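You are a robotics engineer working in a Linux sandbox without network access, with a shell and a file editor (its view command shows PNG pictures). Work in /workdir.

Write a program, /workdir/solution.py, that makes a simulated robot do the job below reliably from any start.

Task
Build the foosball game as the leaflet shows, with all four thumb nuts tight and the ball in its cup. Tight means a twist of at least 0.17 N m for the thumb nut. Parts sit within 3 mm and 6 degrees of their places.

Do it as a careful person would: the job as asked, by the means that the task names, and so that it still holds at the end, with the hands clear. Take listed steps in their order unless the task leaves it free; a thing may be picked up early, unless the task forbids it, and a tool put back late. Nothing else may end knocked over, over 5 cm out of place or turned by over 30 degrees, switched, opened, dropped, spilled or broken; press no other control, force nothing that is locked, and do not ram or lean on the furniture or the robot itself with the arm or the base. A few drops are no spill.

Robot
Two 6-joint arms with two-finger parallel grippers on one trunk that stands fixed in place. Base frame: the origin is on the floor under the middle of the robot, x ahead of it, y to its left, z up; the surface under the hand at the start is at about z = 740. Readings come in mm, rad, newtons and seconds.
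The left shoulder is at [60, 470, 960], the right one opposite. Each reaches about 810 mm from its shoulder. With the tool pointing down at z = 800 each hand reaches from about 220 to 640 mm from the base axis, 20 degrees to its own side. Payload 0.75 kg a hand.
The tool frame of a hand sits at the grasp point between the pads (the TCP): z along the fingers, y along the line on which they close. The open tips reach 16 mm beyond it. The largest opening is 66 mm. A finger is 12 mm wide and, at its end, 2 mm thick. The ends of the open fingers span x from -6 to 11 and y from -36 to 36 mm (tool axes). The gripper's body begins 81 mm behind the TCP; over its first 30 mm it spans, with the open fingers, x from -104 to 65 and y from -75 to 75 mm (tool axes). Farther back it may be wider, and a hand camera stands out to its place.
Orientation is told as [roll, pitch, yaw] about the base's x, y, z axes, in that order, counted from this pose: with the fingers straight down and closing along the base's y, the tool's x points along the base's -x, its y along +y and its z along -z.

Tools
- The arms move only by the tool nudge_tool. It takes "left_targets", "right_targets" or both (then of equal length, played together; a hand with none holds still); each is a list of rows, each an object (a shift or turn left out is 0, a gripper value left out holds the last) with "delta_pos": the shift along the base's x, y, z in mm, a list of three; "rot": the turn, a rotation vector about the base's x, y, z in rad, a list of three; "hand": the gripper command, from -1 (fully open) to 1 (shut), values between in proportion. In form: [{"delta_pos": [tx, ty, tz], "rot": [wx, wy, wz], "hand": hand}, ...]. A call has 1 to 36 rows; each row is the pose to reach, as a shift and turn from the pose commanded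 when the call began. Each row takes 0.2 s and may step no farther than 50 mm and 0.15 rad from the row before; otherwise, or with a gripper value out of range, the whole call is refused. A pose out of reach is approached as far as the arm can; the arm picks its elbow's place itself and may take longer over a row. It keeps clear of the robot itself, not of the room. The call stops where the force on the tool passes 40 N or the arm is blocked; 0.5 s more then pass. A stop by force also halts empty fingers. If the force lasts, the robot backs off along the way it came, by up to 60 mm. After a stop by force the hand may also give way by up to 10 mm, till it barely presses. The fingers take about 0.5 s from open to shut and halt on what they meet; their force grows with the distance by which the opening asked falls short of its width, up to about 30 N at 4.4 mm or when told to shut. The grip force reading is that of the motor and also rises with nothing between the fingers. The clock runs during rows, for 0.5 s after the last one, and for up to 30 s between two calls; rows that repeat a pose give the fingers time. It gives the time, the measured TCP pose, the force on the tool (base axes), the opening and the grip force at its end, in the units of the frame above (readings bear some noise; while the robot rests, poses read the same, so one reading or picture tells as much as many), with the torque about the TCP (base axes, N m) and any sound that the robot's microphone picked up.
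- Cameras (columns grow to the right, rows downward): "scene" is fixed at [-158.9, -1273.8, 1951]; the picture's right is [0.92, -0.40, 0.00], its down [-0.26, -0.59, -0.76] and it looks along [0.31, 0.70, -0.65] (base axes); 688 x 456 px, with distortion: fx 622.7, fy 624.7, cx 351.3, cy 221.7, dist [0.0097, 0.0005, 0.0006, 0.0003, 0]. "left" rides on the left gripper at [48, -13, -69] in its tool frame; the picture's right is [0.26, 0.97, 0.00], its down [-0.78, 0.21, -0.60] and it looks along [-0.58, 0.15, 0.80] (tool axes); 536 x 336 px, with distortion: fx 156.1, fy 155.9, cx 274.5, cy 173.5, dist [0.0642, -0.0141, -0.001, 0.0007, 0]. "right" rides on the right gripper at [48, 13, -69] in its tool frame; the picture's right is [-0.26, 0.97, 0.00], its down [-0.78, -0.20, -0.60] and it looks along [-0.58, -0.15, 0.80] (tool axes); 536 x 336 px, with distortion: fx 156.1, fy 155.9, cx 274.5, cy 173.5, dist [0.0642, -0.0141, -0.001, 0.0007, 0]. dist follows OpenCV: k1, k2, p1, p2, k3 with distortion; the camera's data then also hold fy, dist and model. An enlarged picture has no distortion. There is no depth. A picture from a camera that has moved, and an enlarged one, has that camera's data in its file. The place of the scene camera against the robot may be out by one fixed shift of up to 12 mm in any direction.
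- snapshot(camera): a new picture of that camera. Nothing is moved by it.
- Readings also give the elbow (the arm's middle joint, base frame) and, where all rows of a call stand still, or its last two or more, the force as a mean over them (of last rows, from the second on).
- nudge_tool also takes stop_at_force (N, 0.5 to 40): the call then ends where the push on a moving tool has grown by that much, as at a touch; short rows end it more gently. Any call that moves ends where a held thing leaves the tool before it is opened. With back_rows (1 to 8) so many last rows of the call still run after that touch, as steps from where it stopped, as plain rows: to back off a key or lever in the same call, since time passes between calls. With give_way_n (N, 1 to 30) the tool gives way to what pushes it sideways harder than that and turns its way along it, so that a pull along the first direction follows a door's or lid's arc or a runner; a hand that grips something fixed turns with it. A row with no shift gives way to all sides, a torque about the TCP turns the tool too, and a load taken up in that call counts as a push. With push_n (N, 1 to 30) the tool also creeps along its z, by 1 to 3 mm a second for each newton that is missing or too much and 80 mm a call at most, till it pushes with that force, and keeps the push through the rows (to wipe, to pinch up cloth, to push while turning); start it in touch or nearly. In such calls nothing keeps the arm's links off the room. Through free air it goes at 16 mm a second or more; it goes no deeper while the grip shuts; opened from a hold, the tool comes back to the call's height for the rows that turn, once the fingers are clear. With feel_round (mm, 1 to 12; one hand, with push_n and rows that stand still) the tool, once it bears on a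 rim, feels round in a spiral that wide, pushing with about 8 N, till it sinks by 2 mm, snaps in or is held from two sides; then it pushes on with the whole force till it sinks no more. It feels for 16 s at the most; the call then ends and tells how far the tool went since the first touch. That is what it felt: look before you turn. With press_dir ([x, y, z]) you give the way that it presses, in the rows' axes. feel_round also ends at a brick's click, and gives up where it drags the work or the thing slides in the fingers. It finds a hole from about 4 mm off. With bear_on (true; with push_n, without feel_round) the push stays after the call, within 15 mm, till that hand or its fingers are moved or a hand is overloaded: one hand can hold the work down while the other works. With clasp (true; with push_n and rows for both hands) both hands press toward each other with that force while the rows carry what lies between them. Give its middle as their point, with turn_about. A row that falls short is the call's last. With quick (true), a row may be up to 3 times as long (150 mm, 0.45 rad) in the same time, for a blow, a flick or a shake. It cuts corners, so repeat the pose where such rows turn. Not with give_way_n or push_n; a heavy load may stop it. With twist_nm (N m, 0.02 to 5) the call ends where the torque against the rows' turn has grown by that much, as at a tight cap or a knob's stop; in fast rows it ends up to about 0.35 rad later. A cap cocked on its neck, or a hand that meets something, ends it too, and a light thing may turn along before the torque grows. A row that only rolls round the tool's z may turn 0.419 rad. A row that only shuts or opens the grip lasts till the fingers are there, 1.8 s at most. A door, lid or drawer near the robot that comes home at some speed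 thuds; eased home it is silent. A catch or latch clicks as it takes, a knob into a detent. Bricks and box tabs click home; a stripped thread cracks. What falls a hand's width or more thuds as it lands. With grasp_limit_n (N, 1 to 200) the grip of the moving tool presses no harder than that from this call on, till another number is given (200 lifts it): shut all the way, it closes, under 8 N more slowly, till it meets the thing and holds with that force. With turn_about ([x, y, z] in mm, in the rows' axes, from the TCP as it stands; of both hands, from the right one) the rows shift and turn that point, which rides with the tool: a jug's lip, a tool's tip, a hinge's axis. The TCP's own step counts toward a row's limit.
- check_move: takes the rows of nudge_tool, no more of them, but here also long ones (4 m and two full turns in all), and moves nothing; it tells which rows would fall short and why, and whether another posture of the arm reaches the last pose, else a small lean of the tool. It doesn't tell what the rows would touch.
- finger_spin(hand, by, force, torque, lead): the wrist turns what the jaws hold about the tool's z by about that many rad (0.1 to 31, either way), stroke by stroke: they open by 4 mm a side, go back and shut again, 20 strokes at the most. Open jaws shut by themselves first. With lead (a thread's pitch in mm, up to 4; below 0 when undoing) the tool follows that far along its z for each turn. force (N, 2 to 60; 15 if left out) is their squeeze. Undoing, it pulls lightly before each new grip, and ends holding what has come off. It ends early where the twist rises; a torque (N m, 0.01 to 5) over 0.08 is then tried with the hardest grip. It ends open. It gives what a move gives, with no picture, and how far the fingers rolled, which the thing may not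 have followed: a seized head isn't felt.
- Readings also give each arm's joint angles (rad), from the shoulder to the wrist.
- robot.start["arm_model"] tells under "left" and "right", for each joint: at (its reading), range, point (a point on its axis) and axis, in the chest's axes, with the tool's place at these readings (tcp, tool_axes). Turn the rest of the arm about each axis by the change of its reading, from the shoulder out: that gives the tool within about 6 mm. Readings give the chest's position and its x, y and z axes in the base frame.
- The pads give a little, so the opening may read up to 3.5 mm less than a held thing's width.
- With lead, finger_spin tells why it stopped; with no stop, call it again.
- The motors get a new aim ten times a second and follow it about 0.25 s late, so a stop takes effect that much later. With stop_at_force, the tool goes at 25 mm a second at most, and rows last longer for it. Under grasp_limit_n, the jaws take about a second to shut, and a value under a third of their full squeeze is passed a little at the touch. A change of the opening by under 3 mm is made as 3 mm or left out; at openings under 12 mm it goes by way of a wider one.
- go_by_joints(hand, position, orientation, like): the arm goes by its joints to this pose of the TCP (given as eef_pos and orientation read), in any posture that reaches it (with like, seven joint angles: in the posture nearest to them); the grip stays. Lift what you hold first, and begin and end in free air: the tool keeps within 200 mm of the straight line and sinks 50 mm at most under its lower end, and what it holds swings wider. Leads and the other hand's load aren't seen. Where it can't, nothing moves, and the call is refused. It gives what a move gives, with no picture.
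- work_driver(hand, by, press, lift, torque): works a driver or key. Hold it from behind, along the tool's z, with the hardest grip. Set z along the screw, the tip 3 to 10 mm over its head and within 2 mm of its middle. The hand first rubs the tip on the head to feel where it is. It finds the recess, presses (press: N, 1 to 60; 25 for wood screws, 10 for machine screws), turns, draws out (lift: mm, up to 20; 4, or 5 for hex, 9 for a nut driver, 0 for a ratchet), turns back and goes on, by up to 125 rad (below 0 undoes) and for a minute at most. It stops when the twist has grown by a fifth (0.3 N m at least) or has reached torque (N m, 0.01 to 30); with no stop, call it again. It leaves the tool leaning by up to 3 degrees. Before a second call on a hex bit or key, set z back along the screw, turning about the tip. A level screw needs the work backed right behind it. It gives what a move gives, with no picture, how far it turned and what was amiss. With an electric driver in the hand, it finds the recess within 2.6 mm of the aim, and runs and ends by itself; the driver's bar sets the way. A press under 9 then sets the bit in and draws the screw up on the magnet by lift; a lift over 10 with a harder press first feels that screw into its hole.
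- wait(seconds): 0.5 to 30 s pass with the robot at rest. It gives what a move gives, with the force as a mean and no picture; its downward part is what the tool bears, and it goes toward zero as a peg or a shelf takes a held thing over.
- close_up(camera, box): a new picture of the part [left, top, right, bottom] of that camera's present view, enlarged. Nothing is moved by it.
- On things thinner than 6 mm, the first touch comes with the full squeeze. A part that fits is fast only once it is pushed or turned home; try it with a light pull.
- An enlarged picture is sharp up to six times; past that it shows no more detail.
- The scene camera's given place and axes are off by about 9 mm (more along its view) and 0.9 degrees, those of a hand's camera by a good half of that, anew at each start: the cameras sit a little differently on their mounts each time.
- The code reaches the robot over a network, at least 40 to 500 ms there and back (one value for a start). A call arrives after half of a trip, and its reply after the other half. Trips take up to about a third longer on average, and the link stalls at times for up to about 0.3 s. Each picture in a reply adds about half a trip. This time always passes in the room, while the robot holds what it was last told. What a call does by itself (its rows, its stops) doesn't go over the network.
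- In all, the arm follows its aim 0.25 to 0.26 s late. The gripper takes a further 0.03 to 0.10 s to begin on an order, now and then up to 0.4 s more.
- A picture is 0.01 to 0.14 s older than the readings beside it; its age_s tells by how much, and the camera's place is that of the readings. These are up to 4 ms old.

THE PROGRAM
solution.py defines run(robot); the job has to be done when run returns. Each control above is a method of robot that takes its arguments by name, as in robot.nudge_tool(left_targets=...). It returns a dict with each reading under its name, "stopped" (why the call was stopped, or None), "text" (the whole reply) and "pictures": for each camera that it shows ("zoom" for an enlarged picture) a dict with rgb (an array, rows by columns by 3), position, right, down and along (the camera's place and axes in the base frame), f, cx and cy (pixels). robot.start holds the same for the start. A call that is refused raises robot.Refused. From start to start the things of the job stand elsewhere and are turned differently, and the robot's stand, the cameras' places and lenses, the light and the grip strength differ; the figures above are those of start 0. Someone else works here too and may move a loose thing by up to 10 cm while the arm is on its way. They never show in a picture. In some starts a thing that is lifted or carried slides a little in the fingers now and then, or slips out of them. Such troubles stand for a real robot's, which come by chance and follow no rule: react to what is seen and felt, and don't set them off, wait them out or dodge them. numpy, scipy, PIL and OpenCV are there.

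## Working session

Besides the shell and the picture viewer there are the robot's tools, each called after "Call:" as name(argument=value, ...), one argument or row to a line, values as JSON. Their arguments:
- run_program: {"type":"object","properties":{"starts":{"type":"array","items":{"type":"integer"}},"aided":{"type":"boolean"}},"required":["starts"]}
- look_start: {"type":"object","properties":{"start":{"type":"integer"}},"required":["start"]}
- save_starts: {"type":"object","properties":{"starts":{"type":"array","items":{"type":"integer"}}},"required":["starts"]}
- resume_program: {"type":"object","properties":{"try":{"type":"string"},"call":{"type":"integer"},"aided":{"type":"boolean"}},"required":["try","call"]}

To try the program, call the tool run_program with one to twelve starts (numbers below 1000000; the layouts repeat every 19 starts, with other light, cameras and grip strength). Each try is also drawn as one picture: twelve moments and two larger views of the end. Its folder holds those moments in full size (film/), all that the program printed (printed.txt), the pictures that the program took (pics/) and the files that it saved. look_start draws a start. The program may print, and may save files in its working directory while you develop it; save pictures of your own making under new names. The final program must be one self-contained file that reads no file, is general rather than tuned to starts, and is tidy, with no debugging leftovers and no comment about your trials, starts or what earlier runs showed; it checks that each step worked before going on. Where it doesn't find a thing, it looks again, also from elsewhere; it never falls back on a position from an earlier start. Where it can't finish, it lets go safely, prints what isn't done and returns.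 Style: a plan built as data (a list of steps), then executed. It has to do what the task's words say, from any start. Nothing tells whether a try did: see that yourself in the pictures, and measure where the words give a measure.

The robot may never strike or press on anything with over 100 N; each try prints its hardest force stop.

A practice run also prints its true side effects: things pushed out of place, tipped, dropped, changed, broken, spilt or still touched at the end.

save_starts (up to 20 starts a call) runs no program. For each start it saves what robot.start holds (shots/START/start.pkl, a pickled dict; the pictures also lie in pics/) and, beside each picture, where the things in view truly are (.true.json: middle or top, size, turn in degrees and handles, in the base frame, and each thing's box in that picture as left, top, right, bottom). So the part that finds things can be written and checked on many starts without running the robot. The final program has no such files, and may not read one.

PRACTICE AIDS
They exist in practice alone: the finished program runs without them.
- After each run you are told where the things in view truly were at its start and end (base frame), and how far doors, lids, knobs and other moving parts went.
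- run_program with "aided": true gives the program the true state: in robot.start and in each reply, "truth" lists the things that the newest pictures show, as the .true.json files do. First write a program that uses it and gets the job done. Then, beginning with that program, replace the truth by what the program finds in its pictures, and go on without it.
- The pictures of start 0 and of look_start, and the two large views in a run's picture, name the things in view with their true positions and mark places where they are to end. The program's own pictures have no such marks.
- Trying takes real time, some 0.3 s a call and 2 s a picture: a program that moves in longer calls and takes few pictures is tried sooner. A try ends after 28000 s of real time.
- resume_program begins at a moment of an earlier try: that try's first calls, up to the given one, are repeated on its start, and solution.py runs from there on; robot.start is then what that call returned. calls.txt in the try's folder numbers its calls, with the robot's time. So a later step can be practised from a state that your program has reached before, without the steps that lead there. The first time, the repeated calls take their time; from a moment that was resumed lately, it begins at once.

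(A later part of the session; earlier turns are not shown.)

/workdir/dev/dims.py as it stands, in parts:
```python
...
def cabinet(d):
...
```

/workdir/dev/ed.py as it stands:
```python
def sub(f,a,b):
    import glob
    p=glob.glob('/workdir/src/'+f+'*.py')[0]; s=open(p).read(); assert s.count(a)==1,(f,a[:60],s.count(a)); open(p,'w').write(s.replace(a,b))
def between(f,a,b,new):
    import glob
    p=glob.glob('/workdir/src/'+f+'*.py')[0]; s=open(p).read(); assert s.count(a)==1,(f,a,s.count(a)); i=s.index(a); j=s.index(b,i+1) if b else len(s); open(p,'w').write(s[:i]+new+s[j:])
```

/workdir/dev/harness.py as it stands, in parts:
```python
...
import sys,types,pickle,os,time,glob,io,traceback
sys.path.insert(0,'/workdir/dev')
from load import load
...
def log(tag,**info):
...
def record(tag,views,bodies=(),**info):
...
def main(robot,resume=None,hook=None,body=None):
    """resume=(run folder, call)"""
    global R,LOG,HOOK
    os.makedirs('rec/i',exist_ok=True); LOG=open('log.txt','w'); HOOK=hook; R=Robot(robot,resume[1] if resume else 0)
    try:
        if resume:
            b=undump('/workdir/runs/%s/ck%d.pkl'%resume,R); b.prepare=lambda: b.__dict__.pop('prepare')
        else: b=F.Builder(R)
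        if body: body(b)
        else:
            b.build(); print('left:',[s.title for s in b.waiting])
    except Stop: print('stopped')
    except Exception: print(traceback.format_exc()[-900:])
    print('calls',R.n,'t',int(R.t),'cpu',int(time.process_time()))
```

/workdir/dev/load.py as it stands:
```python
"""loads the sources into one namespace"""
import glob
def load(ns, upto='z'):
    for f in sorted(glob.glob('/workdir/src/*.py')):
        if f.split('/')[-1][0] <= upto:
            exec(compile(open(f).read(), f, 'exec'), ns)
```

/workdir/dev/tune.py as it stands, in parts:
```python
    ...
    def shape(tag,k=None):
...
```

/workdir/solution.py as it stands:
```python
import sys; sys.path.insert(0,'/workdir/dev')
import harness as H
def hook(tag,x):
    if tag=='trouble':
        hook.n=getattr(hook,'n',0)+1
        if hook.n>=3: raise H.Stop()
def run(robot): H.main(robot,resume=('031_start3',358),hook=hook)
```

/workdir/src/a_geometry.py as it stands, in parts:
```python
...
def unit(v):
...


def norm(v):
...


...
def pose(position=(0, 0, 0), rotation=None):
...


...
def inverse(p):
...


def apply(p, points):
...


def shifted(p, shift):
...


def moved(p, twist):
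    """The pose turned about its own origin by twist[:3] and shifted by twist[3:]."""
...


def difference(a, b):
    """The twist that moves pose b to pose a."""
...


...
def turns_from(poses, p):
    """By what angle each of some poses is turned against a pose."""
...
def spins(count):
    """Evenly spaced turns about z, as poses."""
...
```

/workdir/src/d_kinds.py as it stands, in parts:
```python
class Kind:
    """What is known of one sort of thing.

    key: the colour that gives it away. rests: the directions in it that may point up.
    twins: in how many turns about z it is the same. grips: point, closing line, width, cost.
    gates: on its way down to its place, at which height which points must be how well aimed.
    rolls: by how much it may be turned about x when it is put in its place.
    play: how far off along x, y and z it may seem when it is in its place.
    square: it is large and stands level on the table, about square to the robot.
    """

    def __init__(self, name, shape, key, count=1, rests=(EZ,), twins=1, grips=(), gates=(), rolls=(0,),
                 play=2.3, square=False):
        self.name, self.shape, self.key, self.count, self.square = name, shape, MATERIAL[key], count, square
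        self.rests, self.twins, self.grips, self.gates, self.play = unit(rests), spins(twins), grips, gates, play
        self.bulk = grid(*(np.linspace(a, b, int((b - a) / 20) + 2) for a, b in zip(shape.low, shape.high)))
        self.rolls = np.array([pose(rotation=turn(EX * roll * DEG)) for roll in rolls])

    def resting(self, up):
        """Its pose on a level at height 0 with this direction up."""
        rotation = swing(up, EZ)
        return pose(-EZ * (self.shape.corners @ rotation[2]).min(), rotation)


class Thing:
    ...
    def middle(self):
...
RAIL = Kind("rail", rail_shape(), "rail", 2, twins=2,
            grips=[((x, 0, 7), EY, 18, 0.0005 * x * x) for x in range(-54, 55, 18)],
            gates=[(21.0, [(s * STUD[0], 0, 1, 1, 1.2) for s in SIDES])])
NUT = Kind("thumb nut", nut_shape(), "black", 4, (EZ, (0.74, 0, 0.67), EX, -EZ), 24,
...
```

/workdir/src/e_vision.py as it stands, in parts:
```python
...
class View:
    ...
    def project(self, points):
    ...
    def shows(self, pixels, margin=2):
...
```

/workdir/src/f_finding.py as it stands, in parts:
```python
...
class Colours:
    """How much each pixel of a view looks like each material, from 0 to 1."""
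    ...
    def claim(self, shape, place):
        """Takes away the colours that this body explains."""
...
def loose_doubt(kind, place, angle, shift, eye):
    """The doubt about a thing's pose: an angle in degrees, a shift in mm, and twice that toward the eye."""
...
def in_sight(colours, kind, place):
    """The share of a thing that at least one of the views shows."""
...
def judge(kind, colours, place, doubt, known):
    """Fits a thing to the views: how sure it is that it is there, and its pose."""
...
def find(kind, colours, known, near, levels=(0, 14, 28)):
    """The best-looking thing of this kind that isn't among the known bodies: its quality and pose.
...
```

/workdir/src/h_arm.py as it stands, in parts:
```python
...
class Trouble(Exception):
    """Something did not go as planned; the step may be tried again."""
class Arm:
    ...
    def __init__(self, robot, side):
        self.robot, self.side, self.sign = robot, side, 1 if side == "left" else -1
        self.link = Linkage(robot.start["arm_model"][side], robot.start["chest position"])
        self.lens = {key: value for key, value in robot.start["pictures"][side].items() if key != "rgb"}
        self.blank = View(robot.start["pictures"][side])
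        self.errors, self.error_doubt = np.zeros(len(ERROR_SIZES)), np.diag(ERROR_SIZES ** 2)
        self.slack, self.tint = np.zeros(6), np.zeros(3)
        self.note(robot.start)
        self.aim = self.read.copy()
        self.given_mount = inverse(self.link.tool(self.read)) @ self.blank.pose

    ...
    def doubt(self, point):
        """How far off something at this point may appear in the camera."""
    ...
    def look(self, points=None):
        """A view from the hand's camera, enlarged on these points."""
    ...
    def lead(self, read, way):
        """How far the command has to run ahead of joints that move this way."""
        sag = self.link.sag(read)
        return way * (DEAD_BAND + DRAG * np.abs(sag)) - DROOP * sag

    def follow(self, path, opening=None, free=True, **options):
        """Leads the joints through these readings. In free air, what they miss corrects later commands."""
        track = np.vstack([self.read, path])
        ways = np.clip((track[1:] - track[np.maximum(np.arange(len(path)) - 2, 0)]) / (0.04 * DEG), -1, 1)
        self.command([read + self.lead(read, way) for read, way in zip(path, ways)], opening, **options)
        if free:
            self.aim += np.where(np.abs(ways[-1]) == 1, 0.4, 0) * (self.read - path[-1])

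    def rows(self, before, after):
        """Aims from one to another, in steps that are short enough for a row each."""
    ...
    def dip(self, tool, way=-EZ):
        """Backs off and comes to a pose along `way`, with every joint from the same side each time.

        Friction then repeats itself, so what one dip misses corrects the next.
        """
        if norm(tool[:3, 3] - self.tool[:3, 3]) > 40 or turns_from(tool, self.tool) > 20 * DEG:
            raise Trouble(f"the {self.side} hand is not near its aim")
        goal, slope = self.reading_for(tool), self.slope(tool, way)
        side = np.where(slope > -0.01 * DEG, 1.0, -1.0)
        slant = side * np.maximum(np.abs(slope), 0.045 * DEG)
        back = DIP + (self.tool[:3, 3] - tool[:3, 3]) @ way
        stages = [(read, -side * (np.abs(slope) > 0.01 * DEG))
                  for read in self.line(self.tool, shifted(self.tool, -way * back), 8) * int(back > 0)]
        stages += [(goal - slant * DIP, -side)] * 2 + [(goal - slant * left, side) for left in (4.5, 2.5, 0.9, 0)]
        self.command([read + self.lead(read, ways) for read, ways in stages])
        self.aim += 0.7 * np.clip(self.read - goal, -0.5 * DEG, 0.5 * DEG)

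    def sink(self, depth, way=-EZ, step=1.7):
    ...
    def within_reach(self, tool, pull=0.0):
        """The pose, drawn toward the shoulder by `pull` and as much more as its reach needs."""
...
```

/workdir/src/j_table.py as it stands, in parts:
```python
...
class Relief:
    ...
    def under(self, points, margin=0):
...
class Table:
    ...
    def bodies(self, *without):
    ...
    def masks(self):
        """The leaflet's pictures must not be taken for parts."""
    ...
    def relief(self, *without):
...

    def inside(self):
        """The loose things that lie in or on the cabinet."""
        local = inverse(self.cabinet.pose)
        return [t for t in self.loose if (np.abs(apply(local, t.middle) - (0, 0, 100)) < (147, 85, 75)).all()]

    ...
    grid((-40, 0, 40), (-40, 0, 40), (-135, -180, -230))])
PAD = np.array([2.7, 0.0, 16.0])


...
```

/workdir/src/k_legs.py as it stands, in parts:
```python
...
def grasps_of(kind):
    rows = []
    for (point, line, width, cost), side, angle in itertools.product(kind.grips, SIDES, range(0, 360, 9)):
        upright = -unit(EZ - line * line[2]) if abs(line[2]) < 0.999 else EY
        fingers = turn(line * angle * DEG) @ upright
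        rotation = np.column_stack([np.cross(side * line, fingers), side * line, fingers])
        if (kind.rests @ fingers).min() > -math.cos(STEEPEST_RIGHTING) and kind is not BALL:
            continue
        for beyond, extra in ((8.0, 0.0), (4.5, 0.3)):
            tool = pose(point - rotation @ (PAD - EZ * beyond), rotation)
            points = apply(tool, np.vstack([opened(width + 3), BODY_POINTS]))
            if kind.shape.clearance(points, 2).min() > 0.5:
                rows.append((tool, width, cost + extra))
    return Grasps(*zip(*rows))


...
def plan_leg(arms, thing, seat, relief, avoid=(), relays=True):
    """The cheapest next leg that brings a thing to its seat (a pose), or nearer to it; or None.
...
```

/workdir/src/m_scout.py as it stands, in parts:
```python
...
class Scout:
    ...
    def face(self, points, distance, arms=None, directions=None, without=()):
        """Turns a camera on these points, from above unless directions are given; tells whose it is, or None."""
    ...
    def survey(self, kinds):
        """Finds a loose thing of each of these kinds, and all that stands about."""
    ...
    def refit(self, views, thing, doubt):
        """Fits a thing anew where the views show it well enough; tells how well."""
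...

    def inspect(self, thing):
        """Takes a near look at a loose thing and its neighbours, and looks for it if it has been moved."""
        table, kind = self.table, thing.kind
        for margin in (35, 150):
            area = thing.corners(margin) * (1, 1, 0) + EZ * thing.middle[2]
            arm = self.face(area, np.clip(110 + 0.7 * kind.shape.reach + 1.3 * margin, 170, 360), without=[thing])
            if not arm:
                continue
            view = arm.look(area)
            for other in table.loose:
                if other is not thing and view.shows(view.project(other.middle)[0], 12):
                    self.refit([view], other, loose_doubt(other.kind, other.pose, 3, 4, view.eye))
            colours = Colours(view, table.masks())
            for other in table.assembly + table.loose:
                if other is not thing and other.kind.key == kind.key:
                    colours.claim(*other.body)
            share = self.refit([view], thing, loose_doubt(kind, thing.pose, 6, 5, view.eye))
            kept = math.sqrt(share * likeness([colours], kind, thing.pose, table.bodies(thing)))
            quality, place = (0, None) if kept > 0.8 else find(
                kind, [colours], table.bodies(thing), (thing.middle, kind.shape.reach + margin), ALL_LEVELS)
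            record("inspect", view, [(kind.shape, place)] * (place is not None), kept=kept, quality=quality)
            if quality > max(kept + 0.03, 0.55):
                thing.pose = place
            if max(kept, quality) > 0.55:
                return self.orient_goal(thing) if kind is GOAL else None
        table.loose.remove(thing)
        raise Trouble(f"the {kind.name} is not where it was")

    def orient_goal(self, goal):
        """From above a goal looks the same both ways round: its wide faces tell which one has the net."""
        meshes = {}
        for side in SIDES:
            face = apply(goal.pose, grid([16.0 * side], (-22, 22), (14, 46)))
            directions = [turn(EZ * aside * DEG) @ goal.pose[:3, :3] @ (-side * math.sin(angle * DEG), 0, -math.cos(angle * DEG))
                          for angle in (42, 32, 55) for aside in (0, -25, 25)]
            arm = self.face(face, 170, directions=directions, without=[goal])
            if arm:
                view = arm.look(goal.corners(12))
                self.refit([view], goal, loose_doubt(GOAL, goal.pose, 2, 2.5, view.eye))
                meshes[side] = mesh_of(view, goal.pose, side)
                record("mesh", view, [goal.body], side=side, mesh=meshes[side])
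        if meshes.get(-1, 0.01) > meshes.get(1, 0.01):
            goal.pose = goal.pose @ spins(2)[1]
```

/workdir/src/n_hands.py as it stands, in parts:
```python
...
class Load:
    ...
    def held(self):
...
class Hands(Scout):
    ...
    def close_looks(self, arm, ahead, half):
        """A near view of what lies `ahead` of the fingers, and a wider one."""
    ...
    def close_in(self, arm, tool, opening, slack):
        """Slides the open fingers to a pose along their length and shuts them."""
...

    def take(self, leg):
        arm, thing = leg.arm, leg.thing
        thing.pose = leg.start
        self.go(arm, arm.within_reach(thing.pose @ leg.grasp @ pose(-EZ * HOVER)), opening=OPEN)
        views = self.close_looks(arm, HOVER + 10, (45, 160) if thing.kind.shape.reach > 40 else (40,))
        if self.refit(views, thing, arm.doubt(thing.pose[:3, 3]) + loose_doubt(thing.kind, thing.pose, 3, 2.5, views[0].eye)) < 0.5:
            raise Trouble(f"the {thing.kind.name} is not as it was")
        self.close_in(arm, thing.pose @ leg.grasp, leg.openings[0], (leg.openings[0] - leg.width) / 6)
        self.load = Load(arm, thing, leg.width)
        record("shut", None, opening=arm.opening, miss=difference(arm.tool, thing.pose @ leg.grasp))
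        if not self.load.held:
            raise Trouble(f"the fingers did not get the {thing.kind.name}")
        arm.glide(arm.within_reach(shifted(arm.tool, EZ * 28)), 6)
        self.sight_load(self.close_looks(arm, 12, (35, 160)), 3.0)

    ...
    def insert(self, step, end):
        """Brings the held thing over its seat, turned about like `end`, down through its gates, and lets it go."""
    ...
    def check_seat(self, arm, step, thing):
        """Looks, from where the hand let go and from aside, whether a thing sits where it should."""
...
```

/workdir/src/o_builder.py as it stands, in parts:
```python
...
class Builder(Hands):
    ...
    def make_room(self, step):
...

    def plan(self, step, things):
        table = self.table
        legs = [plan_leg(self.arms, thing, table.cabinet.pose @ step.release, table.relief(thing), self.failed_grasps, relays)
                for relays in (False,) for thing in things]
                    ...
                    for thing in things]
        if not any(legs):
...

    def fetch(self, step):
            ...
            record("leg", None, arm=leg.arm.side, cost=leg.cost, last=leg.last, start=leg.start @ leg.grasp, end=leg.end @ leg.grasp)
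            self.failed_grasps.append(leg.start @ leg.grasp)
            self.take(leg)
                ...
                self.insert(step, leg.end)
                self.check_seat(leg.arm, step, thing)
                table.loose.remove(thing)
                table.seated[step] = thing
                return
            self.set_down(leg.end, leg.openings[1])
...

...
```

View /tmp/m.png

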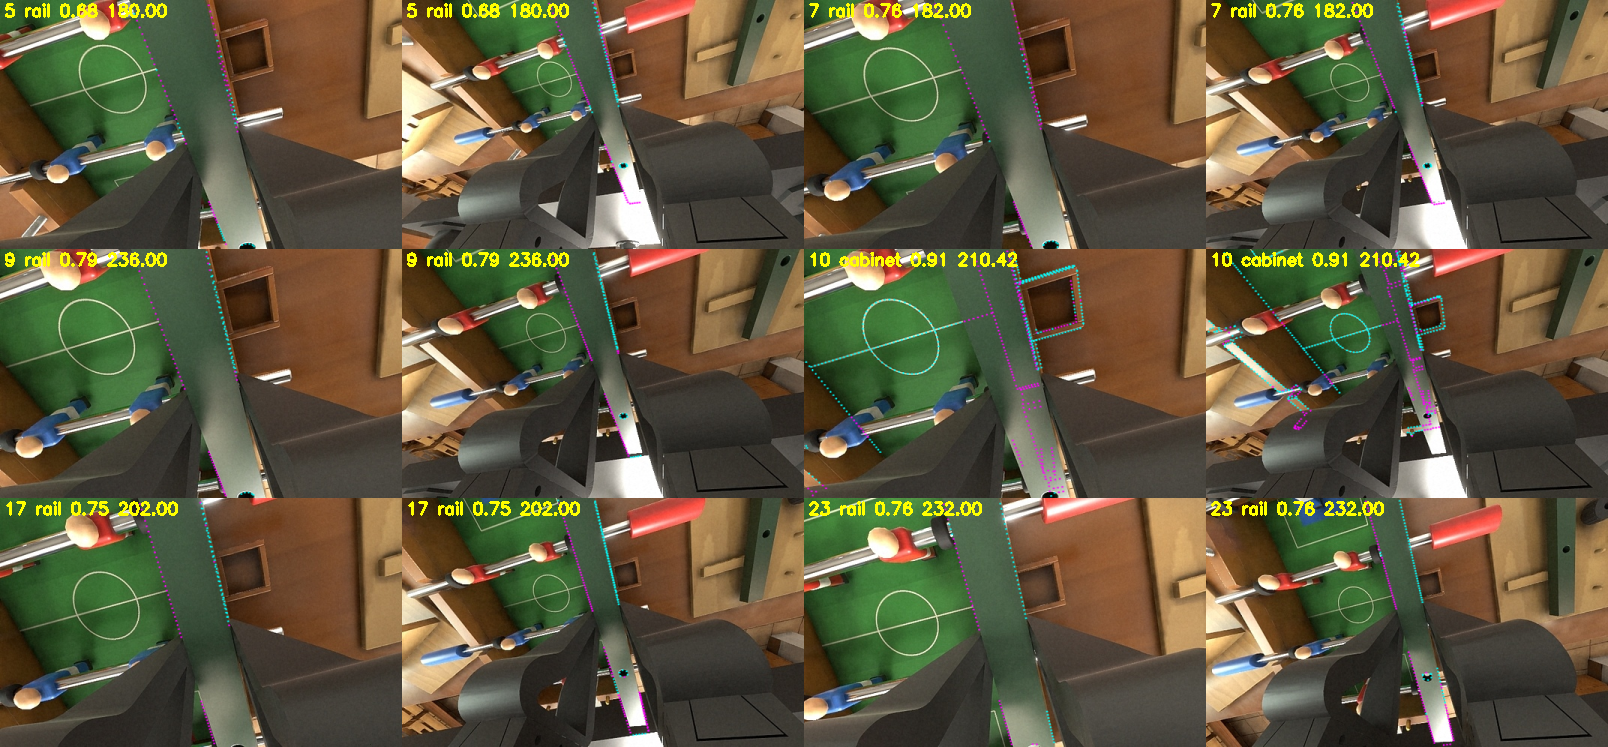

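```bash
cd /workdir; cat > /tmp/e.py <<'E'
import sys; sys.path.insert(0,'/workdir/dev')
from ed import *
# bias
sub('h_','''        self.slack, self.tint = np.zeros(6), np.zeros(3)
''','''        self.slack, self.bias, self.tint = np.zeros(6), np.zeros(6), np.zeros(3)
''')
sub('h_','''DRAG * np.abs(sag)) - DROOP * sag
''','''DRAG * np.abs(sag)) - DROOP * sag + self.bias
''')
sub('h_','''self.aim += np.where(np.abs(ways[-1]) == 1, 0.4, 0) * (self.read - path[-1])''','''self.bias -= np.where(np.abs(ways[-1]) == 1, 0.4, 0) * (self.read - path[-1])''')
sub('h_','''        self.aim += 0.7 * np.clip(self.read - goal, -0.5 * DEG, 0.5 * DEG)
''','''        record("dipped", None, miss=difference(self.tool, tool), joints=(self.read - goal) / DEG * [DEG, DEG, DEG, 1, 1, 1], side=side.astype(int).tolist(), bias=self.bias / DEG * [DEG, DEG, DEG, 1, 1, 1])
        self.bias -= 0.7 * np.clip(self.read - goal, -0.5 * DEG, 0.5 * DEG)
''')
# marks
sub('d_','''    rolls: by how much it may be turned about x when it is put in its place.
''','''    marks: points of which the camera should see one while the thing is held.
    rolls: by how much it may be turned about x when it is put in its place.
''')
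sub('d_','''gates=(), rolls=(0,),
                 play=2.3, square=False):''','''gates=(), marks=(),
                 rolls=(0,), play=2.3, square=False):''')
sub('d_','''        self.rests, self.twins, self.grips, self.gates, self.play = unit(rests), spins(twins), grips, gates, play
''','''        self.rests, self.twins, self.play = unit(rests), spins(twins), play
        self.grips, self.gates, self.marks = grips, gates, marks
''')
sub('d_','''            grips=[((x, 0, 7), EY, 18, 0.0005 * x * x) for x in range(-54, 55, 18)],
''','''            grips=[((x, 0, 7), EY, 18, 0.0005 * x * x) for x in range(-52, 53, 13)],
            marks=[(s * STUD[0], 0, RAIL_HEIGHT) for s in SIDES],
''')
sub('k_','''                rows.append((tool, width, cost + extra))
''','''                x, _, z = (apply(inverse(tool), np.reshape(kind.marks, (-1, 3))) - CAMERA).T
                unseen = len(x) and not ((x < 0.08 * z) & (x > -0.45 * z)).any()
                rows.append((tool, width, cost + extra + 1.5 * unseen))
''')
sub('j_','''PAD = np.array([2.7, 0.0, 16.0])
''','''PAD, CAMERA = np.array([2.7, 0.0, 16.0]), np.array([48.0, 0.0, -69.0])
''')
# inspect
between('m_','    def inspect(','    def orient_goal','''    def recognise(self, view, thing, radius, sure):
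        """Fits a loose thing anew and, unless that is `sure`, looks for it within a radius; tells whether it shows."""
        table, kind, known = self.table, thing.kind, self.table.bodies(thing)
        colours = Colours(view, table.masks())
        for other in table.assembly + table.loose:
            if other is not thing and other.kind.key == kind.key:
                colours.claim(*other.body)
        quality, place = judge(kind, [colours], thing.pose, loose_doubt(kind, thing.pose, 6, 5, view.eye), known)
        quality *= in_sight([colours], kind, place) > 0.7
        record("kept", view, [(kind.shape, place)], kind=kind, quality=quality)
        if quality < sure:
            quality, place = max((quality + 0.03, place), find(kind, [colours], known, (thing.middle, radius), ALL_LEVELS),
                                 key=lambda offer: offer[0])
            record("refound", view, [(kind.shape, place)], kind=kind, quality=quality)
        if quality > 0.57:
            thing.pose = place
            thing.pose = shifted(place, (view.eye - thing.middle) * table.sunken(thing) / (view.eye[2] - thing.middle[2]))
        return quality > 0.57

    def inspect(self, thing):
        """Takes a near look at a loose thing and its neighbours, and looks for it if it has been moved."""
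        table, kind = self.table, thing.kind
        for margin in (35, 150):
            area = thing.corners(margin) * (1, 1, 0) + EZ * thing.middle[2]
            arm = self.face(area, np.clip(110 + 0.7 * kind.shape.reach + 1.3 * margin, 170, 360), without=[thing])
            if not arm:
                continue
            view = arm.look(area)
            if self.recognise(view, thing, kind.shape.reach + margin, 0.8):
                for other in table.loose:
                    if other is not thing and view.shows(view.project(other.corners())[0], 0).all():
                        self.recognise(view, other, other.kind.shape.reach + 10, 0.68)
                return self.orient_goal(thing) if kind is GOAL else None
        table.loose.remove(thing)
        raise Trouble(f"the {kind.name} is not where it was")

''')
sub('j_','''    def inside(self):''','''    def sunken(self, thing):
        """How deep a thing seems to be in the table or the tray, where it cannot be."""
        corners = apply(thing.pose, thing.kind.shape.corners)
        lowest = corners[corners[:, 2] < corners[:, 2].min() + 1.5]
        ground = min(np.median(self.relief(*self.loose).under(lowest)), TABLE + BOARD)
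        return max(0.0, ground - lowest[:, 2].min())

    def inside(self):''')
# take
between('n_','    def take(self, leg):','        self.close_in(arm, thing.pose @ leg.grasp','''    def hover(self, leg):
        """Looks at a thing from just before the grasp; tells whether it lies as the leg was planned for."""
        arm, thing = leg.arm, leg.thing
        thing.pose = leg.start
        self.go(arm, arm.within_reach(thing.pose @ leg.grasp @ pose(-EZ * HOVER)), opening=OPEN)
        views = self.close_looks(arm, HOVER + 10, (45, 160) if thing.kind.shape.reach > 40 else (40,))
        if self.refit(views, thing, arm.doubt(thing.pose[:3, 3]) + loose_doubt(thing.kind, thing.pose, 5, 2.5, views[0].eye)) < 0.5:
            raise Trouble(f"the {thing.kind.name} is not as it was")
        return turns_from(thing.pose, leg.start) < 8 * DEG and norm((thing.pose - leg.start)[:3, 3]) < 7

    def take(self, leg):
        arm, thing = leg.arm, leg.thing
''')
between('o_','    def plan(self, step, things):','            self.failed_grasps.append','''    def plan(self, step, thing, relays=True):
        table = self.table
        return plan_leg(self.arms, thing, table.cabinet.pose @ step.release, table.relief(thing), self.failed_grasps, relays)

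    def choose(self, step):
        """The leg for the handiest loose thing that suits a step, once the hand hovers before it."""
        things = [thing for thing in self.table.loose if thing.kind is step.kind]
        if len(things) > 1:
            things.sort(key=lambda thing: getattr(self.plan(step, thing, False), "cost", np.inf))
        for thing in things:
            self.inspect(thing)
            for again in (True, True, False):
                leg = self.plan(step, thing)
                if not leg:
                    break
                record("leg", None, arm=leg.arm.side, cost=leg.cost, last=leg.last, start=leg.start @ leg.grasp, end=leg.end @ leg.grasp)
                if self.hover(leg) or not again:
                    return leg
        raise Trouble(f"no hand can bring a {step.kind.name} to its seat")

    def fetch(self, step):
        """Brings a thing to the step's seat, by way of other places where no single grasp will do."""
        table = self.table
        if not any(thing.kind is step.kind for thing in table.loose):
            self.survey([s.kind for s in self.waiting if s not in table.seated])
        self.make_room(step)
        for _ in range(4):
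            leg = self.choose(step)
''')
sub('o_','''                self.check_seat(leg.arm, step, thing)
                table.loose.remove(thing)
                table.seated[step] = thing
''','''                self.check_seat(leg.arm, step, leg.thing)
                table.loose.remove(leg.thing)
                table.seated[step] = leg.thing
''')
E
python3 /tmp/e.py
python3 - <<'E'
p='/workdir/dev/harness.py'; s=open(p).read()
s=s.replace("b.prepare=lambda: b.__dict__.pop('prepare')","b.prepare=lambda: b.__dict__.pop('prepare')\n            for a in b.arms: a.__dict__.setdefault('bias',np.zeros(6))")
open(p,'w').write(s)
E
cat > dev/lg.sh <<'E'
#!/bin/bash
# lg.sh RUN [from] [to] : compact log
d=$(ls -d /workdir/runs/$1* | tail -1)
awk -v a=${2:-0} -v b=${3:-99999} '{c=substr($1,2)+0; if(c>=a&&c<=b)print}' $d/log.txt | grep -v ' cabinet share=0.[789]' | grep -v "${SKIP:-dipped}" | sed 's/at=//; s/count=[0-9.]* //; s/stopped in row.*grew.*one/TWIST/; s/quality=/q=/; s/share=/s=/; s/kind=//; s/  */ /g; s/-0\. /0 /g' | cut -c1-${W:-170}
E
chmod +x dev/lg.sh
sed -i "s/'031_start3',358/'032_start3',692/" solution.py
```

```text
(no output)
```

Call:
resume_program(
  try="032_start3",
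  call=692,
)

```text
start 3: the program ran to its end; ended at 1256 s after 127 calls; force stops 1, the hardest at 40 N; side effects: mg nut1 is still touched; mg nut1 does not stay where it was left; picture: runs/033_start3/film.png
truly, at the start (base frame, mm): foosball cabinet middle [470.0, -64.0, 791.0], turned 7.0 degrees; red keeper rod middle [404.0, 370.0, 787.0], turned -72.0 degrees; blue forward rod middle [464.0, 334.0, 787.0], turned 108.0 degrees; red forward rod middle [436.0, 270.0, 787.0], turned -72.0 degrees; blue keeper rod middle [496.0, 234.0, 787.0], turned 108.0 degrees; side rail middle [450.0, -243.0, 762.0], turned 0.0 degrees; goal middle [302.0, -342.0, 773.0], turned -11.0 degrees; red score bar middle [492.0, -373.0, 760.0], turned 0.0 degrees; side rail middle [450.0, -287.0, 762.0], turned 0.0 degrees; goal middle [423.0, -465.0, 768.0], turned 71.0 degrees; blue score bar middle [547.0, -424.0, 760.0], turned 174.0 degrees; yellow ball middle [585.0, -370.0, 758.0], turned -90.0 degrees; thumb nut middle [316.0, -454.0, 748.0], turned 141.0 degrees; thumb nut middle [452.0, -345.0, 756.0], turned 71.0 degrees; thumb nut middle [384.0, -370.0, 756.0], turned 3.0 degrees; thumb nut middle [411.0, -331.0, 756.0], turned 180.0 degrees
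truly, at the end (base frame, mm): foosball cabinet middle [395.0, -59.0, 791.0], turned 0.0 degrees; red keeper rod middle [291.0, -69.0, 803.0], turned 0.0 degrees; blue forward rod middle [360.0, -25.0, 803.0], turned 180.0 degrees; red forward rod middle [432.0, -68.0, 803.0], turned 0.0 degrees; blue keeper rod middle [502.0, -27.0, 803.0], turned 180.0 degrees; side rail middle [394.0, -126.0, 828.0], turned 180.0 degrees; goal middle [243.0, -46.0, 789.0], turned 180.0 degrees; red score bar middle [492.0, -373.0, 760.0], turned 0.0 degrees; side rail middle [395.0, 33.0, 828.0], turned 0.0 degrees; goal middle [547.0, -46.0, 789.0], turned 0.0 degrees; blue score bar middle [547.0, -424.0, 760.0], turned 174.0 degrees; yellow ball middle [585.0, -370.0, 758.0], turned -90.0 degrees; thumb nut middle [325.0, -125.0, 842.0], turned -155.0 degrees; thumb nut middle [326.0, -58.0, 805.0], turned -23.0 degrees; thumb nut middle [465.0, -125.0, 842.0], turned -100.0 degrees; thumb nut middle [411.0, -331.0, 756.0], turned 180.0 degrees
nut at the red end, plain side: the thumb nut would not go in
nut at the red end, plain side: the right arm was stopped: stopped in row 6 (right hand): the force on the tool passed its limit at 40 N (the readings are from after the stop); the commanded pose is now the measured one
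nut at the red end, plain side: the thumb nut does not sit in the fingers as it should
stopped
calls 819 t 1255 cpu 12
```

```bash
cd /workdir; SKIP=zzz W=190 dev/lg.sh 033 | head -75;  dev/lg.sh 033 780 | tail -22
```

```text
c692 t0 CHECKPOINT done=10 cpu=0
c694 t1069 #0 kept thumb nut q=0.67 (464.9,-348.8,743.5|-98 t44)
c694 t1069 #1 refound thumb nut q=0.93 (464.7,-340.2,747.3|76 t6)
c694 t1069 #2 kept red score bar q=0.75 (504.8,-369.5,746.9|90 t1)
c694 t1069 leg arm=right cost=0.11 last=True start=(464.1,-343.5,767.3|77 t3) end=(328.7,50.8,858.7|179 t9)
c696 t1074 #3 thumb nut s=0.84 (464.2,-342.5,747.7|76 t1)
c698 t1078 dipped miss=[-0.07 -0.39 0.06 0.19 0.89 1.62] joints=[ 0.19 -0.3 0.18 -0.26 -0.18 0.33] side=[-1, 1, 1, -1, -1, 1] bias=[ 0.12 0.41 0.06 -0.09 -0.15 0.74]
c698 t1078 close in miss=[ 0.7 0.09 -1.73]
c700 t1080 shut opening=22.60 miss=[-0.01 -0.56 0.12 1.02 -0.13 -0.63]
c703 t1082 #4 thumb nut s=0.91 (465.9,-342.9,776.1|76 t1)
c706 t1087 #5 thumb nut s=0.88 (326.2,53.4,863.8|179 t1)
c709 t1089 #7 thumb nut s=0.89 (325.8,48.1,850.1|178 t1)
c710 t1092 dipped miss=[-0.3 0.24 0.01 1.06 -3.32 -0.95] joints=[-0.27 -0.38 0.89 0.11 -0.17 -0.28] side=[1, 1, 1, 1, -1, 1] bias=[ 0.13 -0.08 1.13 -0.31 -0.36 0.81]
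c710 t1092 dip aim=[0. 0. 0.] tried=[-1.11 3.37 0. ] height=1.57
c711 t1094 dipped miss=[-0.46 0.19 -0.13 0.01 -1.61 -0.88] joints=[-0.06 0.13 -0.1 -0.02 0.47 0.01] side=[1, 1, 1, 1, -1, 1] bias=[ 0.32 0.19 0.78 -0.39 -0.24 1. ]
c711 t1094 dip aim=[0. 0. 0.] tried=[-0.02 1.74 0 ] height=1.63
c712 t1096 dipped miss=[-0.04 -0.02 -0.19 0.38 -0.6 -0.59] joints=[-0.04 -0.03 0.18 -0.05 -0.09 0.17] side=[1, 1, 1, 1, -1, 1] bias=[ 0.36 0.1 0.85 -0.38 -0.57 1. ]
c712 t1096 dip aim=[0. 0. 0.] tried=[-0.4 0.59 0 ] height=1.91
c713 t1098 dipped miss=[-0.02 0.48 0.21 -1.93 0.87 -1.44] joints=[ 0.06 0.27 -0.28 0.45 0.21 -0.24] side=[1, 1, 1, 1, -1, 1] bias=[ 0.39 0.12 0.72 -0.34 -0.51 0.88]
c713 t1098 dip aim=[0. 0. 0.] tried=[ 2.1 -0.77 0. ] height=1.08
c714 t1099 peck height=-1.51 offset=[ 1.55 -0.2 0. ]
c716 t1099 #9 thumb nut s=0.89 (325.9,51.4,842.4|178 t1)
c716 t1099 seen height=-1.16 offset=[ 1.57 -0.24 0. ]
c717 t1102 dipped miss=[-0.17 0.05 -0.23 1.18 -2.37 -0.5 ] joints=[-0.19 -0.28 0.63 -0.03 -0.16 0.07] side=[1, 1, 1, 1, -1, 1] bias=[ 0.34 -0.07 0.92 -0.66 -0.65 1.05]
c717 t1102 dip aim=[0. 0. 0.] tried=[-1.24 2.37 0 ] height=2.00
c718 t1104 dipped miss=[ 0.06 0.06 0.08 -1.52 0.73 -0.37] joints=[ 0.14 -0.02 0.1 0.07 -0.11 0.06] side=[1, 1, 1, 1, -1, 1] bias=[ 0.48 0.13 0.57 -0.63 -0.54 1. ]
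c718 t1104 dip aim=[0. 0. 0.] tried=[ 1.56 -0.69 0. ] height=2.13
c719 t1106 dipped miss=[ 0. -0.19 0.19 1.42 -0.06 -0.14] joints=[-0.08 0.06 -0.07 -0.15 -0.11 -0.24] side=[1, 1, 1, 1, -1, 1] bias=[ 0.38 0.14 0.5 -0.69 -0.47 0.96]
c719 t1106 dip aim=[0. 0. 0.] tried=[-1.47 0.02 0. ] height=2.35
c720 t1108 dipped miss=[ 0.11 0.11 0.03 -0.18 0.02 -0.46] joints=[-0.04 -0.06 0.2 0.15 -0.2 -0.06] side=[1, 1, 1, 1, -1, 1] bias=[ 0.44 0.1 0.55 -0.58 -0.39 1.12]
c720 t1108 dip aim=[0. 0. 0.] tried=[ 0.21 -0.05 0. ] height=2.04
c721 t1110 peck height=2.21 offset=[-0.18 -0.77 0. ]
c723 t1110 #11 thumb nut s=0.84 (327.5,52.0,845.4|178 t1)
c723 t1110 seen height=1.71 offset=[-1.07 -2.2 0 ]
c724 t1112 dipped miss=[-0.18 -0.26 0.13 -1.22 1.2 1.03] joints=[ 0.27 0.18 -0.52 -0.32 0.42 0.12] side=[1, 1, 1, 1, -1, 1] bias=[ 0.46 0.14 0.41 -0.69 -0.25 1.17]
c724 t1112 dip aim=[-0.23 0.06 0. ] tried=[ 0.95 -1.05 0. ] height=3.52
c725 t1114 dipped miss=[ 0.14 0.04 0.01 -0.16 0.39 -0.34] joints=[0 -0.02 0.1 0.09 -0.2 0. ] side=[1, 1, 1, 1, -1, 1] bias=[ 0.28 0.01 0.76 -0.47 -0.54 1.08]
c725 t1114 dip aim=[-0.23 0.06 0. ] tried=[-0.04 -0.36 0. ] height=2.16
c726 t1116 dipped miss=[-0.31 0.01 -0.06 0.15 0.27 0.08] joints=[ 0.04 0.42 -0.81 -0.1 0.69 0.01] side=[1, 1, 1, 1, -1, 1] bias=[ 0.28 0.03 0.69 -0.53 -0.4 1.08]
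c726 t1116 dip aim=[-0.23 0.06 0. ] tried=[-0.37 -0.13 0 ] height=2.58
c727 t1118 peck height=1.78 offset=[-0.67 -0.89 0. ]
c729 t1118 #13 thumb nut s=0.87 (327.2,50.5,845.4|179 t1)
c729 t1118 seen height=1.56 offset=[-0.76 -0.8 0. ]
c730 t1121 dipped miss=[-0.07 -0.05 -0.07 -0.71 -1. 0.77] joints=[ 0.05 -0.35 0.52 -0.1 -0.11 0.16] side=[1, 1, 1, 1, -1, 1] bias=[ 0.25 -0.26 1.04 -0.46 -0.75 1.07]
c730 t1121 dip aim=[0.03 0.36 0. ] tried=[0.69 1.39 0. ] height=3.27
c731 t1123 dipped miss=[ 0.19 0.36 -0.32 0.03 -0.04 -1.03] joints=[-0.14 0.06 0.05 0.4 -0.11 0.14] side=[1, 1, 1, 1, -1, 1] bias=[ 0.21 -0.02 0.69 -0.39 -0.68 0.96]
c731 t1123 dip aim=[0.03 0.36 0. ] tried=[ 0.11 0.33 0 ] height=1.48
c732 t1124 peck height=-1.54 offset=[ 1.26 -0.1 0. ]
c734 t1124 #15 thumb nut s=0.90 (324.8,50.2,842.5|179 t1)
c734 t1124 seen height=-1.14 offset=[ 1.63 -0.28 0. ]
c735 t1127 dipped miss=[ 0.23 -0.25 0.16 0.07 0.37 0.81] joints=[ 0.05 -0.28 0.41 -0.15 -0.46 -0.01] side=[1, 1, 1, 1, -1, 1] bias=[ 0.31 -0.06 0.65 -0.67 -0.6 0.86]
c735 t1127 dip aim=[ 0.11 -0.64 0.01] tried=[-0.02 -1.08 0.01] height=3.29
c736 t1129 dipped miss=[ 0.1 0.14 0.02 -0.69 0.04 -0.46] joints=[ 0.01 -0.1 0.26 0.17 -0.2 -0.01] side=[1, 1, 1, 1, -1, 1] bias=[ 0.27 0.14 0.36 -0.56 -0.28 0.87]
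c736 t1129 dip aim=[ 0.11 -0.64 0.01] tried=[ 0.84 -0.69 0.01] height=2.04
c737 t1131 dipped miss=[-0.29 0.12 -0.16 0.44 -0.46 -0.13] joints=[-0.05 0.29 -0.55 0. 0.59 0.01] side=[1, 1, 1, 1, -1, 1] bias=[ 0.27 0.21 0.18 -0.68 -0.14 0.87]
c737 t1131 dip aim=[ 0.11 -0.64 0.01] tried=[-0.32 -0.11 0. ] height=2.37
c738 t1133 dipped miss=[ 0.24 -0.24 -0.19 0.27 0.57 1.4 ] joints=[ 0.05 -0.17 0.08 -0.15 -0.19 0.29] side=[1, 1, 1, 1, -1, 1] bias=[ 0.3 0. 0.53 -0.68 -0.49 0.86]
c738 t1133 dip aim=[ 0.11 -0.64 0.01] tried=[-0.22 -1.3 0. ] height=3.89
c739 t1135 peck height=2.07 offset=[-0.06 -2.91 0.01]
c741 t1135 #17 thumb nut s=0.86 (326.5,52.6,845.4|179 t1)
c741 t1135 seen height=1.89 offset=[0 -2.47 0.01]
c742 t1138 dipped miss=[-0.19 0.14 0.05 0.95 -0.9 1.1 ] joints=[-0.14 0.05 -0.32 0.09 0.46 -0.29] side=[1, 1, 1, 1, -1, 1] bias=[ 0.27 0.12 0.48 -0.58 -0.36 0.66]
c742 t1138 dip aim=[-0.3 0.79 0. ] tried=[-1.23 1.73 0. ] height=3.61
c743 t1140 dipped miss=[-0.17 0.04 -0.12 0.61 -0.4 -0.5 ] joints=[-0.06 0.2 -0.28 -0.03 0.27 0.01] side=[1, 1, 1, 1, -1, 1] bias=[ 0.37 0.09 0.7 -0.64 -0.68 0.86]
c743 t1140 dip aim=[-0.3 0.79 0. ] tried=[-0.92 1.22 0. ] height=2.00
c744 t1142 dipped miss=[ 0.18 -0.28 0.41 -1.6 0.84 -1.71] joints=[ 0.23 -0.24 0.82 -0.21 -0.87 0.01] side=[1, 1, 1, 1, -1, 1] bias=[ 0.41 -0.05 0.9 -0.62 -0.87 0.85]
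c744 t1142 dip aim=[-0.3 0.79 0. ] tried=[ 1.24 -0.04 0.01] height=0.78
c745 t1144 dipped miss=[-0.07 0.22 -0.21 0.12 0.09 -0.3 ] joints=[-0.06 0.25 -0.44 0.18 0.37 0.06] side=[1, 1, 1, 1, -1, 1] bias=[ 0.25 0.11 0.55 -0.48 -0.52 0.85]
c745 t1144 dip aim=[-0.3 0.79 0. ] tried=[-0.35 0.72 0 ] height=2.20
c746 t1145 peck height=1.79 offset=[-1.02 -1.14 0. ]
c748 t1145 #19 thumb nut s=0.87 (327.6,51.2,845.4|179 t1)
c748 t1145 seen height=1.48 offset=[-1.07 -1.31 0. ]
c749 t1148 dipped miss=[ 0.07 0.03 0.32 -0.05 -0.81 -1.38] joints=[-0.06 -0.28 0.79 0.07 -0.62 -0.29] side=[1, 1, 1, 1, -1, 1] bias=[ 0.29 -0.06 0.86 -0.6 -0.78 0.81]
c749 t1148 dip aim=[ 0.84 -0.12 0. ] tried=[0.88 0.68 0.01] height=1.12
c750 t1151 dipped miss=[ 0.27 -0.34 0.18 -0.11 0.92 0.98] joints=[ 0.11 -0.23 0.29 -0.22 -0.45 0.05] side=[1, 1, 1, 1, -1, 1] bias=[ 0.34 0.13 0.51 -0.65 -0.43 1.01]
c799 t1222 #35 thumb nut s=0.79 (334.9,59.2,842.4|176 t1)
c799 t1222 seen height=-0.88 offset=[ 1.99 -0.43 0.02]
c800 t1224 dip aim=[-1.02 0.8 0. ] tried=[0.44 0.41 0. ] height=3.37
c801 t1226 dip aim=[-1.02 0.8 0. ] tried=[0.68 1.52 0. ] height=3.00
c802 t1228 dip aim=[-1.02 0.8 0. ] tried=[-0.92 0.1 0.01] height=3.80
c803 t1230 dip aim=[-1.02 0.8 0. ] tried=[-0.75 -0.23 0.01] height=2.49
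c804 t1232 peck height=-0.16 offset=[-0.79 -2.04 0.02]
c806 t1232 #37 thumb nut s=0.78 (337.4,60.4,842.3|177 t1)
c806 t1232 seen height=-0.54 offset=[ 1.96 -0.44 0.03]
c807 t1235 dip aim=[-0.39 1.27 0. ] tried=[0.39 1.38 0. ] height=2.85
c808 t1237 dip aim=[-0.39 1.27 0. ] tried=[-1.35 1.86 0 ] height=2.73
c809 t1239 dip aim=[-0.39 1.27 0. ] tried=[-2.4 1.19 0 ] height=3.16
c810 t1241 dip aim=[-0.39 1.27 0. ] tried=[-0.82 1.95 0 ] height=0.91
c811 t1243 peck height=-0.67 offset=[-0.81 1. 0. ]
c813 t1243 #39 thumb nut s=0.72 (339.6,59.0,842.6|175 t1)
c813 t1243 seen height=-0.84 offset=[ 2.5 -0.28 0.01]
c813 t1243 trouble text=the thumb nut would not go in
c815 t1247 reply stopped=stopped in row 6 (right hand): the force on the tool passed its limit at 40 N (the readings are from after the stop); the commanded pose is now t
c815 t1247 trouble text=the right arm was stopped: stopped in row 6 (right hand): the force on the tool passed its limit at 40 N (the readings are from after the stop); t
c819 t1256 #41 thumb nut s=0.39 (336.9,-56.4,799.0|-1 t3)
c819 t1256 #42 thumb nut s=0.38 (344.9,-58.6,802.4|1 t30)
c819 t1256 trouble text=the thumb nut does not sit in the fingers as it should
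```

```bash
cd /workdir; cat dev/tune.py dev/draw.py; python3 dev/show.py 033 9n,10n,032:55,032:71n 1.0
```

```text
"""tunes the dimensions of a shape on recorded views"""
exec(open('/workdir/dev/show.py').read().split("if __name__")[0])
def residuals(make,P,groups,step=0.15):
    """linearised: returns normal equations over the parameters, poses marginalised"""
    keys=list(P); A=np.zeros((len(keys),)*2); b=np.zeros(len(keys)); tot=[]
    cache={}
    def shape(tag,k=None):
        if (tag,k) not in cache: cache[tag,k]=make(tag,dict(P,**({k:P[k]+step} if k else {})))
        return cache[tag,k]
    for g in groups:
        S=shape(g['tag']); f=fit(g['views'],S,g['pose'],spread((4,1,1),1.5,g['pose']),g.get('others',())); g['pose']=f.pose; tot.append(f.share)
        rows=[];rs=[];ws=[]
        for v in g['views']:
            o=Outline(v,S,f.pose,g.get('others',()),700)
            if len(o)<5: continue
            off,st=o.matches(f.pose,5); px=v.project(apply(f.pose,o.points))[0]; cols=[]
            for k in keys:
                o2=Outline(v,shape(g['tag'],k),f.pose,(),6000); p2=v.project(apply(f.pose,o2.points))[0]
                d=np.linalg.norm(o.points[:,None]-o2.points,axis=2)+5*(1-np.abs(o.normal@o2.normal.T)); j=d.argmin(1)
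                cols.append(np.where(d.min(1)<1.7,((p2[j]-px)*o.normal).sum(1)/step,0))
            C=np.array(cols).T; scale=v.f/np.linalg.norm(apply(f.pose,o.points)-v.eye,axis=1); C=np.where(np.abs(C)<0.25*scale[:,None],0,np.clip(C,-2*scale[:,None],2*scale[:,None]))
            rows.append(np.c_[C,o.slopes(f.pose)]); rs.append(off); ws.append(st*o.weight/(1+(off/2)**2))
        J=np.vstack(rows); r=np.hstack(rs); w=np.hstack(ws); N=J.T@(J*w[:,None]); v=J.T@(w*r); n=len(keys)
        K=N[:n,n:]@np.linalg.inv(N[n:,n:]+np.eye(6)*1e-3); A+=N[:n,:n]-K@N[n:,:n]; b+=v[:n]-K@v[n:]
    d=np.linalg.solve(A+np.eye(len(keys))*40,b)
    return {k:P[k]+float(np.clip(x,-.6,.6)) for k,x in zip(keys,d)},np.mean(tot),np.array(tot)
from mont import *
def tool_pose(r,h): return pose(r[h+'_eef_pos'],Rotation.from_euler('xyz',r[h+'_orientation']).as_matrix()@DOWN)
def draw(view,bodies,others=(),scale=1,match=True):
    im=cv2.resize(view.rgb,None,fx=scale,fy=scale,interpolation=cv2.INTER_CUBIC) if scale!=1 else view.rgb.copy()
    im=np.ascontiguousarray(im)
    for k,(s,p) in enumerate(bodies):
        o=Outline(view,s,p,list(others)+[b for j,b in enumerate(bodies) if j!=k],900)
        if len(o)<1: continue
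        px=view.project(apply(p,o.points))[0]
        off,st=o.matches(p,3)
        for u,d,q in zip((px+0.5)*scale-0.5,off,st):
            c=(0,255,255) if q>0.4 and abs(d)<1.3 else (255,0,255)
            cv2.circle(im,(int(round(u[0]*16)),int(round(u[1]*16))),10,c,-1,cv2.LINE_AA,4)
    return im
np.set_printoptions(linewidth=200,suppress=True,precision=2)
def load_rec(run,i):
    d=pickle.load(open(sorted(glob.glob('/workdir/runs/'+run))[-1]+'/rec/%03d.pkl'%i,'rb'))
    R=d['pose'][:3,:3]; v=View(dict(rgb=cv2.imdecode(d['png'],1)[...,::-1].copy(),f=d['f'],cx=d['centre'][0],cy=d['centre'][1],right=R[:,0],down=R[:,1],along=R[:,2],position=d['pose'][:3,3]))
    v.fingers=[(FINGER_SHADOW,p) for p in d['fingers']]; v.poses=d['poses']; v.tag=d['tag']; v.info=d['info']; return v
```

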